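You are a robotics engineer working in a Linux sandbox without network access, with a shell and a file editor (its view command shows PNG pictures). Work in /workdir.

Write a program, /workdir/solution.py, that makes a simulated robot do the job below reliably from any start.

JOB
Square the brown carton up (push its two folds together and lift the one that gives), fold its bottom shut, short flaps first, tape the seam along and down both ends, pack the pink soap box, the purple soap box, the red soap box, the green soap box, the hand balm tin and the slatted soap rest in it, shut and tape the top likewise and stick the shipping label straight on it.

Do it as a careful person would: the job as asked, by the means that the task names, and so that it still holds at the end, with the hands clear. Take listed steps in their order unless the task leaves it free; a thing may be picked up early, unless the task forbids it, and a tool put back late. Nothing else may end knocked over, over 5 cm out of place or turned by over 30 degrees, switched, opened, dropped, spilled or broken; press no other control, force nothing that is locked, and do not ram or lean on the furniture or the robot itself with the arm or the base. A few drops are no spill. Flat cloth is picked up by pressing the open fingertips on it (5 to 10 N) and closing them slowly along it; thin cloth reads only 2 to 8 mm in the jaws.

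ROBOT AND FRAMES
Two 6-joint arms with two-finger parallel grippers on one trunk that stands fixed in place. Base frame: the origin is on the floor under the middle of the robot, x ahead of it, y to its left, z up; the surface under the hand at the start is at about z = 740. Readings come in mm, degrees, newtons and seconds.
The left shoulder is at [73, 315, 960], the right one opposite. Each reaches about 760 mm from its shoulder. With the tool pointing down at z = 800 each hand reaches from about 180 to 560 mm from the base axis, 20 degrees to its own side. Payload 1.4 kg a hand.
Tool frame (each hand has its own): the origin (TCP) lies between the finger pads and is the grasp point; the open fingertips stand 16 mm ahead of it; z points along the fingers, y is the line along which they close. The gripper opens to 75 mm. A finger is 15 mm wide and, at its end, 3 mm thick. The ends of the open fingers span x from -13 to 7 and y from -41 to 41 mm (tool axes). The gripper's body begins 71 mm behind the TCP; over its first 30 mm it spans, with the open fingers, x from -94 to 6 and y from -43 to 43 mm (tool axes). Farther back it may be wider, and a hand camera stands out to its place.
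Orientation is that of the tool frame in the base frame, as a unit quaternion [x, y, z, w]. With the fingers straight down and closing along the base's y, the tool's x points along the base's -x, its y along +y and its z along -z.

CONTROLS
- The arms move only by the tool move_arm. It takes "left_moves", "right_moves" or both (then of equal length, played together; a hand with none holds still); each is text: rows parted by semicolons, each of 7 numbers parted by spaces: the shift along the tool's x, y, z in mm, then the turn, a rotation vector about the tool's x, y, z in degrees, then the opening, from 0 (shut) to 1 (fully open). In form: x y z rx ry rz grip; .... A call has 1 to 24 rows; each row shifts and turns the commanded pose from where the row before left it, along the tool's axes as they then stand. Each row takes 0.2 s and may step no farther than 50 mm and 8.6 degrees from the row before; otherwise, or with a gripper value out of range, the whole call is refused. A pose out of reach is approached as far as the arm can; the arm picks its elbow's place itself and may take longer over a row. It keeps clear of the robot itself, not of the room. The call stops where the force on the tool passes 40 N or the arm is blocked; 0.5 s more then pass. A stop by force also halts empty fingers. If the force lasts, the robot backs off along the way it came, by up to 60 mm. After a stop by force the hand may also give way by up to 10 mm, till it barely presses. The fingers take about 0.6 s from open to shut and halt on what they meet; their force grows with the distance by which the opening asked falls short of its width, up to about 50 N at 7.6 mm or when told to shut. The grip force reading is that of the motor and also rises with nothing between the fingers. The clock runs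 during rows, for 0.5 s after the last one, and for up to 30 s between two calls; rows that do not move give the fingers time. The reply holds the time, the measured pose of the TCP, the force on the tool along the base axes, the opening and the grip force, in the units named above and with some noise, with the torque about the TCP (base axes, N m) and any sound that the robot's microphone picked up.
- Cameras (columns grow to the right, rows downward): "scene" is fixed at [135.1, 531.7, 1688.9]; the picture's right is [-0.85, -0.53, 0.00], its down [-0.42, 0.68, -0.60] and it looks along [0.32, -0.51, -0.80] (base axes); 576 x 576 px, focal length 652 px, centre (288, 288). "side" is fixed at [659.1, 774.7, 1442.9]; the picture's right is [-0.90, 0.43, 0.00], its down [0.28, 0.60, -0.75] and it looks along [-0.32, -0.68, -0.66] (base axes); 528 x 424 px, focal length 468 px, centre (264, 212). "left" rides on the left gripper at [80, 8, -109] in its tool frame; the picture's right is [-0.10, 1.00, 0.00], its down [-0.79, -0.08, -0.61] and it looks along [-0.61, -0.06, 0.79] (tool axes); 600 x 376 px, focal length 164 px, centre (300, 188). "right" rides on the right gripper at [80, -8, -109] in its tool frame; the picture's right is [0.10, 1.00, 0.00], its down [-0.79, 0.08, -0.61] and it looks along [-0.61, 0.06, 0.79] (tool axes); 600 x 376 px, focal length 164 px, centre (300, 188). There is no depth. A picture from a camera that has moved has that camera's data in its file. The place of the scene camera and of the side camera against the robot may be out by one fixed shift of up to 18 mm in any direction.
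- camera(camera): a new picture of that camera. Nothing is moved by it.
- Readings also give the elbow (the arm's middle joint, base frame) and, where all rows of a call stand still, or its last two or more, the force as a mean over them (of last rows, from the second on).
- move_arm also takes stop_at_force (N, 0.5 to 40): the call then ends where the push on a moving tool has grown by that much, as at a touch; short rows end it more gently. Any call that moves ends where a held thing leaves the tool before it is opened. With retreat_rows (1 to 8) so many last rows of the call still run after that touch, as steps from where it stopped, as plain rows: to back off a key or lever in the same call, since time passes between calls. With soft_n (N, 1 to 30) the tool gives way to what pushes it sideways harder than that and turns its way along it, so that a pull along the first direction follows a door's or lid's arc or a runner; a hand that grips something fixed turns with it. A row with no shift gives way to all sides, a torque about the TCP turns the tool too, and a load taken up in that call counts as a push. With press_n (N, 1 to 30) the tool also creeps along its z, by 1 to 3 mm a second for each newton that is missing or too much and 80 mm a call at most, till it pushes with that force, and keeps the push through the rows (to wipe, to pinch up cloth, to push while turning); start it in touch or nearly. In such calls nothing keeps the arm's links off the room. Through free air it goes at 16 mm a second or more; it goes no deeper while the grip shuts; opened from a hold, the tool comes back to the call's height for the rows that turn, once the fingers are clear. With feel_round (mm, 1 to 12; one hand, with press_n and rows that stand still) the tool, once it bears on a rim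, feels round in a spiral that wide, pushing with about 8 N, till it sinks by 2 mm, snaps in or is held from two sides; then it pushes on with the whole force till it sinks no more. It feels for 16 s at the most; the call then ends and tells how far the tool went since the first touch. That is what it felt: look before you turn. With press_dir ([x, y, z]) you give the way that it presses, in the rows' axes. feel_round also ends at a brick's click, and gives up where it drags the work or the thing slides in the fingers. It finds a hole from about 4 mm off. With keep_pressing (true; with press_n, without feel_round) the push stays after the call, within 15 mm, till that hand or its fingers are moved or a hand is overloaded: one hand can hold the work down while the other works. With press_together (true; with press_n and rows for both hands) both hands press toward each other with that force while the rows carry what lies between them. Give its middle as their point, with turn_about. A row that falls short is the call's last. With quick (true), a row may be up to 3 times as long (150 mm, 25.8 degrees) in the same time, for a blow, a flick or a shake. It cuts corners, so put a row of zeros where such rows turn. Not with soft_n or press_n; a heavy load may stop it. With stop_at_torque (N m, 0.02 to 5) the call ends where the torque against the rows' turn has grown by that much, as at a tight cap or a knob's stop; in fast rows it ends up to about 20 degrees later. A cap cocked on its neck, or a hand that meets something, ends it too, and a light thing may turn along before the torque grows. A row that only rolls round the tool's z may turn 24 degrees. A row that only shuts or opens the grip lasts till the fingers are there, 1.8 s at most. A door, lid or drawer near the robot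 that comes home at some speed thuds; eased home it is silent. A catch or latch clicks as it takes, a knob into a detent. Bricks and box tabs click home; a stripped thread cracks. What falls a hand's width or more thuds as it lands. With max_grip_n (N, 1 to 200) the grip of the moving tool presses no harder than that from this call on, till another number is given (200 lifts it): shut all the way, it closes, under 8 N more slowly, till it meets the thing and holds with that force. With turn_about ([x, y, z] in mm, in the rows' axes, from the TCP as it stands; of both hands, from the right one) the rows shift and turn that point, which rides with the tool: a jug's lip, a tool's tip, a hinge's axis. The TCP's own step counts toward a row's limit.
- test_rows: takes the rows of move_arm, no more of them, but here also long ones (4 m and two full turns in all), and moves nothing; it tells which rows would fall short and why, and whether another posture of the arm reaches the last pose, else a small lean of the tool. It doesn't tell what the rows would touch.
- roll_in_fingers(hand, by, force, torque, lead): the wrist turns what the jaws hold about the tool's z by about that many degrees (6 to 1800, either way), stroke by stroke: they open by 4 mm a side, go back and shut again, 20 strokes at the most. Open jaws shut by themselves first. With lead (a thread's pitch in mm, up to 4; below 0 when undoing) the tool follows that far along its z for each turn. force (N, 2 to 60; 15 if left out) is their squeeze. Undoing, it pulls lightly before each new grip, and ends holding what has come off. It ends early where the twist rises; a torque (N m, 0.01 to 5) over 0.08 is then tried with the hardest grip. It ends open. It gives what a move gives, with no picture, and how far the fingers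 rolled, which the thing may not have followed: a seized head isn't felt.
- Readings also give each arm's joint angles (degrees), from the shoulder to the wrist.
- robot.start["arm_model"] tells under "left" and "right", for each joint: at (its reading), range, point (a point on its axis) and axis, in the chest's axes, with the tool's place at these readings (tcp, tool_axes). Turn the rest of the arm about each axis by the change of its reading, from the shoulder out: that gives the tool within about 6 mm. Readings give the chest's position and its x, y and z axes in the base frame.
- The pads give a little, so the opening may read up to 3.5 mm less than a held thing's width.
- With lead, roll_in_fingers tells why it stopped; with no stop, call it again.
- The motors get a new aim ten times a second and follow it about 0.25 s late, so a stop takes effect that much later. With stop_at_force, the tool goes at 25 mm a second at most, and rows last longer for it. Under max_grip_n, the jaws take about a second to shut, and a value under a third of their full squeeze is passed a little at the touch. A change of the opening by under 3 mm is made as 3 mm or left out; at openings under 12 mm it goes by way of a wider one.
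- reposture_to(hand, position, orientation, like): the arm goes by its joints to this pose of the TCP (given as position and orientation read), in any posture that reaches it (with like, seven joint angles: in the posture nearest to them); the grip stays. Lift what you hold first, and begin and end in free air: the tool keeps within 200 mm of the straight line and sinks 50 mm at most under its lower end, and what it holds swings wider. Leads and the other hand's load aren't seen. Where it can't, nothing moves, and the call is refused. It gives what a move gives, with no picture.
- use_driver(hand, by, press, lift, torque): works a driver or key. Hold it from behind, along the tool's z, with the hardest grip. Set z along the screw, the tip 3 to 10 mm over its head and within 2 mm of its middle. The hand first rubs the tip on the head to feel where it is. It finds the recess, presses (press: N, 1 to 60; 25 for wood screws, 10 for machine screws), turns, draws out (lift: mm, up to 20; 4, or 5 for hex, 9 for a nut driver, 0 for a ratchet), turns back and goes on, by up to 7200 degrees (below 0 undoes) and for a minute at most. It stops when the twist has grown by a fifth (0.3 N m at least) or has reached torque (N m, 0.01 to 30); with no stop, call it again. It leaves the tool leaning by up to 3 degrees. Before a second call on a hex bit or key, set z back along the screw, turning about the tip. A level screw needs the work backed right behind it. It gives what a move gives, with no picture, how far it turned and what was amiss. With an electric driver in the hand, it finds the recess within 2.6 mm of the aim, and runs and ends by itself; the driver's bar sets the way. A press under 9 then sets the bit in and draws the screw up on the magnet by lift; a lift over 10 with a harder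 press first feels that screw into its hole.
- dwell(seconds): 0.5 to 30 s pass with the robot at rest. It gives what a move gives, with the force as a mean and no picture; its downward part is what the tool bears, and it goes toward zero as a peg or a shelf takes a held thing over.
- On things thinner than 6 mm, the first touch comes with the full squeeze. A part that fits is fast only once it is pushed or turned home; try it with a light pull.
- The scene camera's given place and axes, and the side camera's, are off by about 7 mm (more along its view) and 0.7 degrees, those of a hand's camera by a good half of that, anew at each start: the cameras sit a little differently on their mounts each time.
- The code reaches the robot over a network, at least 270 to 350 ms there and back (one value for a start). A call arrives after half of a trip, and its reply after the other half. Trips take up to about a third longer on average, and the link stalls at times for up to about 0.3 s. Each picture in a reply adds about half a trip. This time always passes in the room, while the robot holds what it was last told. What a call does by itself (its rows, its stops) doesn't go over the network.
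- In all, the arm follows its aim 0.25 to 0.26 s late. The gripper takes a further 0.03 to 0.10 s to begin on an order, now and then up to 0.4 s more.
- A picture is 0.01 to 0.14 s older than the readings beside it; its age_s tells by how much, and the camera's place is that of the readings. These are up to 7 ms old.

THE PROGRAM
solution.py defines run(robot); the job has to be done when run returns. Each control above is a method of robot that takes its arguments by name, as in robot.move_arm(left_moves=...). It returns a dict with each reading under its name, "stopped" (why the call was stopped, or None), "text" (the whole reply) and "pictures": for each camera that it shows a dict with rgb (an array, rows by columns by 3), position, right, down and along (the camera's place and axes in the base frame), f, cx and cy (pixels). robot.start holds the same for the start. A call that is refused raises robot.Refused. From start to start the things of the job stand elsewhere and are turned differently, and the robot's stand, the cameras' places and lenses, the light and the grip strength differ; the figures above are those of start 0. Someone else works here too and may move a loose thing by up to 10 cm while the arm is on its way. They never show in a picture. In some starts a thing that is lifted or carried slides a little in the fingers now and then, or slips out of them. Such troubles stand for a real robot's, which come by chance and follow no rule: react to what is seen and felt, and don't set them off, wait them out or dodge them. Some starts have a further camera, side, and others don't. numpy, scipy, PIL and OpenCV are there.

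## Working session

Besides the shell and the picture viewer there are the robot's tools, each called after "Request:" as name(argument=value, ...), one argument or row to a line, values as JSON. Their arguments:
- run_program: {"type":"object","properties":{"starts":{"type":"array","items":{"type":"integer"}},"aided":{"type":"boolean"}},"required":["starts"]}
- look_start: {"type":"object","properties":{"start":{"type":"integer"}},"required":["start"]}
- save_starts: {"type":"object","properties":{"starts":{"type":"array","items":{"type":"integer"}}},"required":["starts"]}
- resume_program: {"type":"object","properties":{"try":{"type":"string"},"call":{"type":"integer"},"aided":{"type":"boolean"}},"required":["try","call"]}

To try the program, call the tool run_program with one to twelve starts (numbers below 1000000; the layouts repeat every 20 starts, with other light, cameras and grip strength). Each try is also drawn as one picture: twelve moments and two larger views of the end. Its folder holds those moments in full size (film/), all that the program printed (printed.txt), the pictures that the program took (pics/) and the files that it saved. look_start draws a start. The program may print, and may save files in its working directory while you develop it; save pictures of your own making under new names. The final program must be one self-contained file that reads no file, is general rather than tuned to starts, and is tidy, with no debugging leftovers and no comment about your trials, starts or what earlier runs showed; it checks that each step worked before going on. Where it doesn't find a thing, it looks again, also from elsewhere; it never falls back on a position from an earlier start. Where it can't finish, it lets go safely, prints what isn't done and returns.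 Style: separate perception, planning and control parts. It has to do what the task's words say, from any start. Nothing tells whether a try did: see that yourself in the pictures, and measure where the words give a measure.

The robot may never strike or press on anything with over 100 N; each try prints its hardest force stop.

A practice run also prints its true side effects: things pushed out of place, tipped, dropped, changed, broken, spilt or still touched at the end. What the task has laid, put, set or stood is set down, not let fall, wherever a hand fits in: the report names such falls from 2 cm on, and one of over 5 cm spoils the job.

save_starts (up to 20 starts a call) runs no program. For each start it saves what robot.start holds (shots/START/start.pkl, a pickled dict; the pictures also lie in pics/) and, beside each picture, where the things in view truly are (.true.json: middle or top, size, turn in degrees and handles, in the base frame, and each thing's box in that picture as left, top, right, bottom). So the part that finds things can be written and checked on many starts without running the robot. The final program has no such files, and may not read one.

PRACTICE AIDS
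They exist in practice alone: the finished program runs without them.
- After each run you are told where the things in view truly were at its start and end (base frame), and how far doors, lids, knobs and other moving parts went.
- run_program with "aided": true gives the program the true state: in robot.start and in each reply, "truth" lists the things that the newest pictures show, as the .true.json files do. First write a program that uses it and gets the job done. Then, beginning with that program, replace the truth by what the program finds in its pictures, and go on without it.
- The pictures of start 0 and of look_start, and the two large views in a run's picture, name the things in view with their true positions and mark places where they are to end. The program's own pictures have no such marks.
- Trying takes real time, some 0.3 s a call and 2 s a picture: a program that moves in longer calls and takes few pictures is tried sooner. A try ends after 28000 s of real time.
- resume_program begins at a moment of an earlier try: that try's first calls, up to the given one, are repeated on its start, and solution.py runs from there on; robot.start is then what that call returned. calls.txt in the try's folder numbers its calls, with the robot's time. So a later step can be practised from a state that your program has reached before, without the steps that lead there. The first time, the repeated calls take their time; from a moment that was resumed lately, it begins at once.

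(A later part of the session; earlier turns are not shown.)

View /workdir/tmp/a.png

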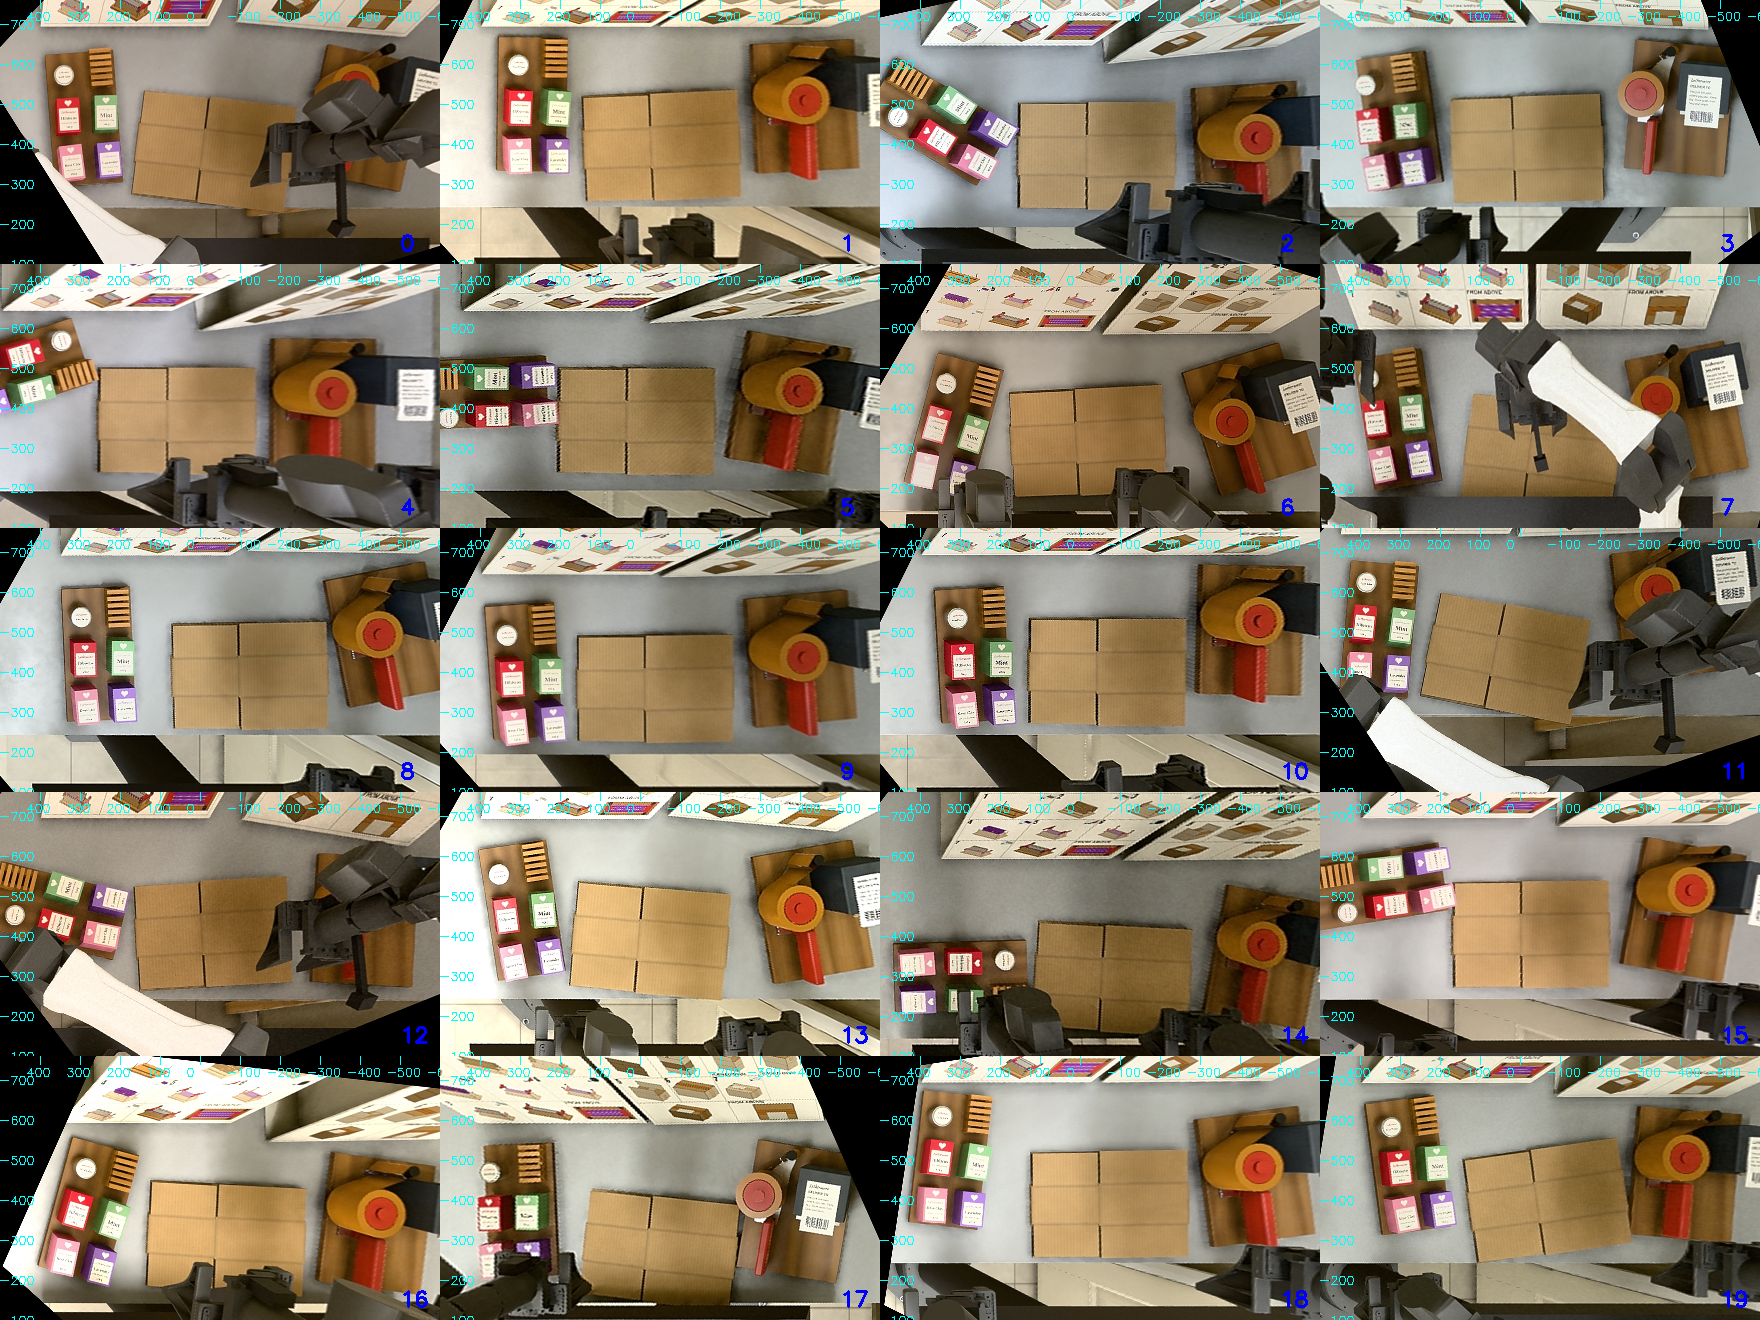

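```bash
cd /workdir; ls; ls src dev; wc -l src/* lib1.py dev/*.py
```

```text
__pycache__
base.py
dev
dry.py
exp.py
exp0.py
kin.py
lg
lib1.py
mk
old
pics
runs
sh
shots
solution.py
src
start0
tmp
tools.py
dev:
camsolve.py
err1.py
err2.py
err3.py
err4.py
err5.py
layouts.py

src:
a_geometry.py
b_arm.py
c_control.py
y_dev.py
   90 src/a_geometry.py
  109 src/b_arm.py
   81 src/c_control.py
   58 src/y_dev.py
  296 lib1.py
  110 dev/camsolve.py
   19 dev/err1.py
   37 dev/err2.py
   24 dev/err3.py
   38 dev/err4.py
   12 dev/err5.py
   21 dev/layouts.py
  895 total
```

```bash
cd /workdir; cat src/a_geometry* src/b_arm* src/c_control* src/y_dev*
```

```text
import numpy as np
import cv2
from scipy import ndimage
from scipy.optimize import least_squares
from scipy.spatial.transform import Rotation

# --------------------------------------------------------------------------------------
# Geometry (mm, degrees, newtons; base frame unless said otherwise)
# --------------------------------------------------------------------------------------
X, Y, Z = np.eye(3)
SIDE = {"left": 1, "right": -1}
HANDS = tuple(SIDE)


def vec(*v):
    return np.array(v, float)


def unit(v):
    return np.asarray(v, float) / np.linalg.norm(v)


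def sin(deg):
    return np.sin(np.radians(deg))


def cos(deg):
    return np.cos(np.radians(deg))


def wrap(deg, period=360.0):
    return (deg + period / 2) % period - period / 2


def rot(axis, deg):
    return cv2.Rodrigues(unit(axis) * np.radians(deg))[0]


def rotvec(R):
    return np.degrees(Rotation.from_matrix(R).as_rotvec())


def from_rotvec(v):
    return cv2.Rodrigues(np.radians(np.asarray(v, float)))[0]


def heading(v):
    return np.degrees(np.arctan2(v[1], v[0]))


DOWN = np.diag([-1.0, 1.0, -1.0])


class Pose:
    """A rigid placement. pose @ other chains two of them, pose(x, y, z) places a point."""

    def __init__(self, p=(0, 0, 0), R=None):
        self.p = np.array(p, float)
        self.R = np.eye(3) if R is None else np.array(R, float)

    def __matmul__(self, other):
        return Pose(self.p + self.R @ other.p, self.R @ other.R)

    def __call__(self, *point):
        return self.apply(vec(*point))

    def apply(self, points):
        return np.asarray(points, float) @ self.R.T + self.p

    def inv(self):
        return Pose(-self.R.T @ self.p, self.R.T)

    def shifted(self, by):
        return Pose(self.p + by, self.R)

    def turned(self, R, about):
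        return Pose(about + R @ (self.p - about), R @ self.R)

    def toward(self, other, part):
        turn = from_rotvec(rotvec(self.R.T @ other.R) * part)
        return Pose(self.p + (other.p - self.p) * part, self.R @ turn)

    @property
    def yaw(self):
        return heading(self.R[:, 0])


def upright(p, yaw):
    return Pose(p, rot(Z, yaw))


# --------------------------------------------------------------------------------------
# The arms' build
# --------------------------------------------------------------------------------------
UPPER_ARM, FOREARM, FOREARM_RISE, WRIST_LINK = 264.0, 245.0, 60.0, 74.0
TCP_FROM_WRIST = vec(44, 0, 166)
FINGERTIP = 16.0
FULL_OPENING = 75.0
# azimuth, shoulder, elbow, wrist pitch, wrist swing, roll
JOINT_LOW = vec(-140, -88, 2, -86, -88, -118)
JOINT_HIGH = vec(140, 118, 175, 86, 88, 118)
JOINT_STIFFNESS = vec(300, 300, 300, 15, 14, 11)
TOOL_AT_ZERO = np.array([[0, 0, 1], [0, 1, 0], [-1, 0, 0]], float)


def arm_base(hand):
    return vec(60, 300 * SIDE[hand], 960)


def joints_for(hand, pose):
    """The joint angles that give this tool pose, or None beyond the arm's length."""
    wrist = pose.apply(-TCP_FROM_WRIST) - arm_base(hand)
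    azimuth = heading(wrist)
    R = rot(Z, -azimuth) @ pose.R
    swing = np.degrees(np.arcsin(np.clip(R[1, 2], -1, 1)))
    pitch = heading((R[0, 2], -R[2, 2]))
    out = np.hypot(*wrist[:2]) - 20 - WRIST_LINK * cos(pitch)
    up = wrist[2] + WRIST_LINK * sin(pitch)
    fore, span = np.hypot(FOREARM, FOREARM_RISE), np.hypot(out, up)
    if not 40 < span < UPPER_ARM + fore - 3:
        return None
    bend = np.arccos((UPPER_ARM ** 2 + span ** 2 - fore ** 2) / (2 * UPPER_ARM * span))
    upper = heading((out, up)) + np.degrees(bend)
    lower = heading((out - UPPER_ARM * cos(upper), up - UPPER_ARM * sin(upper)))
    lower -= heading((FOREARM, FOREARM_RISE))
    roll = heading(((rot(Y, pitch) @ rot(Z, swing) @ TOOL_AT_ZERO).T @ R)[:, 0])
    return vec(azimuth, 90 - upper, upper - lower, pitch + lower, swing, roll)


def arm_chain(hand, q):
    """The tool pose, and a point and the direction of each joint's axis."""
    frame = Pose(arm_base(hand))
    links = ((vec(0, 0, 0), Z, q[0]), (vec(20, 0, 0), Y, q[1] - 90), (vec(UPPER_ARM, 0, 0), Y, q[2]),
             (vec(FOREARM, 0, FOREARM_RISE), Y, q[3]), (vec(WRIST_LINK, 0, 0), Z, q[4]),
             (vec(0, 0, 0), X, q[5]))
    points, axes = [], []
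    for offset, axis, angle in links:
        frame = frame @ Pose(offset, rot(axis, angle))
        points.append(frame.p)
        axes.append(frame.R @ axis)
    return frame @ Pose(R=TOOL_AT_ZERO) @ Pose(TCP_FROM_WRIST), np.array(points), np.array(axes)


def joint_margin(hand, pose):
    """Degrees left to the nearest joint stop; below zero where the pose is out of reach."""
    q = joints_for(hand, pose)
    return -99.0 if q is None else min((q - JOINT_LOW).min(), (JOINT_HIGH - q).min())


def under_load(hand, pose, *loads):
    """What to command so that the soft arm rests at pose while it exerts loads: (force, point)."""
    q = joints_for(hand, pose)
    if q is None:
        return pose
    _, points, axes = arm_chain(hand, q)
    torque = sum(np.cross(axes, at - points) @ np.asarray(force, float) for force, at in loads) / 1000
    return arm_chain(hand, q + np.degrees(torque / JOINT_STIFFNESS))[0]


def tip_pose(point, R):
    """The tool pose that puts the middle between the fingertips at this point."""
    return Pose(point - FINGERTIP * R[:, 2], R)


def hand_balls(opening):
    """Balls (x, y, z, radius) in the tool frame that cover a hand with its camera."""
    balls = [(82, 0, -112, 20), (45, 0, -109, 9), (15, 0, -109, 9), (-44, 0, -120, 33), (-44, 0, -160, 36)]
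    balls += [(x, y, -86, 18) for x in (-79, -56, -32, -9) for y in (-28, 0, 28)]
    for side in (1, -1):
        for x, y, z, r in ((2, 1.5, 13, 3), (-7, 1.5, 13, 3), (1, 3, 0, 6), (-11, 3, 0, 6), (-2, 6, -20, 9),
                           (-22, 6, -20, 9), (-5, 11, -44, 13), (-32, 11, -44, 13), (-8, 12, -62, 13),
                           (-45, 12, -62, 13), (-82, 10, -64, 12)):
            balls.append((x, side * (opening / 2 + y), z, r))
    return np.array(balls, float)


def arm_balls(hand, pose, opening):
    """Balls in the base frame that cover the hand, the wrist and the forearm."""
    balls = hand_balls(opening)
    balls[:, :3] = pose.apply(balls[:, :3])
    q = joints_for(hand, pose)
    if q is None:
        return balls
    _, points, axes = arm_chain(hand, q)
    wrist = [(*(points[4] + 54 * axes[4]), 33), (*points[3], 48), (*points[2], 55)]
    fore = [(*(points[2] + (points[3] - points[2]) * part), 42) for part in (0.25, 0.5, 0.75)]
    return np.vstack([balls, wrist, fore])


def box_gap(balls, centre, size):
    """The least distance between the balls and a box; centre is the box's pose."""
    beyond = np.abs(centre.inv().apply(balls[:, :3])) - np.asarray(size) / 2
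    distance = np.linalg.norm(np.maximum(beyond, 0), axis=1) + np.minimum(beyond.max(axis=1), 0)
    return (distance - balls[:, 3]).min()


def ball_gap(a, b):
    return (np.linalg.norm(a[:, None, :3] - b[None, :, :3], axis=2) - a[:, None, 3] - b[None, :, 3]).min()


# --------------------------------------------------------------------------------------
# Control
# --------------------------------------------------------------------------------------
class Trouble(Exception):
    """A step didn't work."""


class Arms:
    """Moves the hands through poses in the base frame and keeps their readings."""

    def __init__(self, robot):
        self.robot = robot
        self.reading = robot.start
        self.aim = {hand: self.pose(hand) for hand in HANDS}
        self.opening = {hand: min(self.width(hand), FULL_OPENING) for hand in HANDS}

    def pose(self, hand):
        turn = Rotation.from_quat(self.reading[hand + "_orientation"])
        return Pose(self.reading[hand + "_position"], turn.as_matrix())

    def tip(self, hand):
        return self.pose(hand)(0, 0, FINGERTIP)

    def force(self, hand):
        return vec(*self.reading[hand + "_ft_force"])

    def width(self, hand):
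        return self.reading[hand + "_gripper_width"]

    def move(self, ways, openings=None, step=40.0, turn=8.0, **options):
        """Leads each hand through its list of poses, in time with the other. False if it was stopped."""
        ways = {hand: [way] if isinstance(way, Pose) else list(way) for hand, way in ways.items()}
        self.opening.update(openings or {})
        rows = {hand: [] for hand in ways}
        last = {hand: self.aim[hand] for hand in ways}
        for goals in zip(*ways.values()):
            legs = [(hand, last[hand], goal) for hand, goal in zip(ways, goals)]
            count = max(max(np.linalg.norm(b.p - a.p) / step, np.linalg.norm(rotvec(a.R.T @ b.R)) / turn)
                        for _, a, b in legs)
            count = max(1, int(np.ceil(count - 1e-6)))
            for hand, a, b in legs:
                rows[hand] += [a.toward(b, (i + 1) / count) for i in range(count)]
                last[hand] = b
        for first in range(0, len(next(iter(rows.values()))), 24):
            moves = {hand + "_moves": self._rows(hand, rows[hand][first:first + 24]) for hand in ways}
            self._take(self.robot.move_arm(**moves, **options))
            if self.reading["stopped"] or "out of reach" in self.reading["text"]:
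                self.resync(*ways)
                return False
        return True

    def go(self, hand, way, opening=None, **options):
        return self.move({hand: way}, None if opening is None else {hand: opening}, **options)

    def grip(self, hand, opening, **options):
        self.go(hand, self.aim[hand], opening, **options)
        return self.width(hand)

    def dwell(self, seconds):
        self._take(self.robot.dwell(seconds=seconds))

    def resync(self, *hands):
        """Takes where the hands are for what they were told: true after a stop and in free air."""
        for hand in hands:
            self.aim[hand] = self.pose(hand)

    def picture(self, camera):
        return self.robot.camera(camera=camera)["pictures"][camera]

    def _take(self, reading):
        self.reading = reading

    def _rows(self, hand, poses):
        rows = []
        for pose in poses:
            leg = self.aim[hand].inv() @ pose
            rows.append(" ".join(f"{v:.4f}" for v in (*leg.p, *rotvec(leg.R), self.opening[hand] / FULL_OPENING)))
            self.aim[hand] = pose
        return ";".join(rows)


import pickle, time, traceback
np.set_printoptions(precision=1,suppress=True,linewidth=250)
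LOG=None
def log(*a):
    global LOG
    if LOG is None: LOG=open('log.txt','w')
    print(*a,file=LOG,flush=True)
class DevArms(Arms):
    n=0; verbose=True; truth=None; npic=0
    def __init__(s,robot):
        super().__init__(robot); s.truth={t['name']:t for t in robot.start.get('truth',[])}; s.all=dict(s.truth)
    def _take(s,r):
        s.reading=r; s.n+=1
        with open('rec.pkl','ab') as f: pickle.dump(dict(n=s.n,aim={h:(s.aim[h].p,s.aim[h].R) for h in HANDS},**{k:v for k,v in r.items() if k not in('pictures','truth')}),f)
        extra=[l for l in r['text'].split('\n') if not l.startswith(('time_s','left_','right_','chest','stops so far','left joints','right joints'))]
        if s.verbose:
            for h in s.moved: s.show(h)
        if extra: log(f'   TEXT[{s.n}]',[e[:200] for e in extra])
    moved=HANDS
    def show(s,h,tag=''):
        P=s.pose(h); A=s.aim[h]
        log(f"[{s.n}]{tag} {h[0]} t={s.reading['time_s']} p={P.p} e={P.p-A.p} r={rotvec(P.R@A.R.T)} F={s.force(h)} w={s.width(h)}")
    def move(s,ways,*a,**k):
        s.moved=list(ways)
        for h,w in ways.items():
            for P in ([w] if isinstance(w,Pose) else w):
                if joint_margin(h,P)<0: log('   !!UNREACHABLE',h,P.p,joints_for(h,P))
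        return super().move(ways,*a,**k)
    def dwell(s,t): s.moved=HANDS; super().dwell(t)
    def picture(s,c,name=None):
        r=s.robot.camera(camera=c); s.n+=1; s.npic+=1
        s.truth={t['name']:t for t in r.get('truth',[])}; s.all.update(s.truth)
        name=name or f'p{s.n:03d}_{c}'
        pickle.dump(dict(r,state={k:v for k,v in s.reading.items() if k not in('pictures','truth')}),open(name+'.pkl','wb'))
        return r['pictures'][c]
    def see(s,name=None,c='scene'):
        s.picture(c,name); T=s.truth
        log(f'   [{s.n}] carton',name or '',' '.join((''.join(w[0] for w in k[13:].split()).upper() or 'pose')+'='+str(round(v['now']) if 'now' in v else (v.get('centre'),v.get('yaw'),v.get('tilt'))) for k,v in sorted(T.items()) if 'carton' in k and 'inside' not in k))
    def carton(s,name=None,c='scene',more=()):
        """true carton pose (x: bottom->top, y: to left wall, z: to back wall) and a compact log"""
        s.picture(c,name); T=dict(s.truth)
        for k in more: s.picture(k,name and name+k[:2]); T.update(s.truth)
        A=[];B=[]
        W={'front':(0,-81.7),'back':(0,81.7),'left':(111.7,0),'right':(-111.7,0)}
        for w,(y,z) in W.items():
            t=T.get('brown carton' if w=='front' else f'brown carton {w} wall')
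            if t: A.append((0,y,z)); B.append(t['centre'])
            for e,k in (('bottom',-1),('top',1)):
                t=T.get(f'brown carton {w} {e} flap')
                if t: A.append((k*(46.5 if y else 50.5),y,z)); B.append(t['pivot'])
        A=np.array(A,float);B=np.array(B,float); C=None; txt=''
        if len(A)>=3:
            R=Rotation.align_vectors(B-B.mean(0),A-A.mean(0))[0].as_matrix(); C=Pose(B.mean(0)-R@A.mean(0),R)
            txt=f"p={C.p} yaw={wrap(heading(R[:,1])-90):.1f} th={heading((-R[2,0],R[2,2]))and np.degrees(np.arctan2(-R[2,0],R[2,2])):.0f} roll={np.degrees(np.arcsin(R[2,1])):.0f} res={np.abs(C.apply(A)-B).max():.0f}"
        s.flaps={''.join(w[0] for w in k[13:].split()).upper():v['now'] for k,v in sorted(T.items()) if 'carton' in k and 'now' in v}
        log(f'   [{s.n}] carton',name or '',txt,' '.join(f'{k}={v:.0f}' for k,v in s.flaps.items() if abs(v)>=1 and k not in('BW','RW')))
        return C
```

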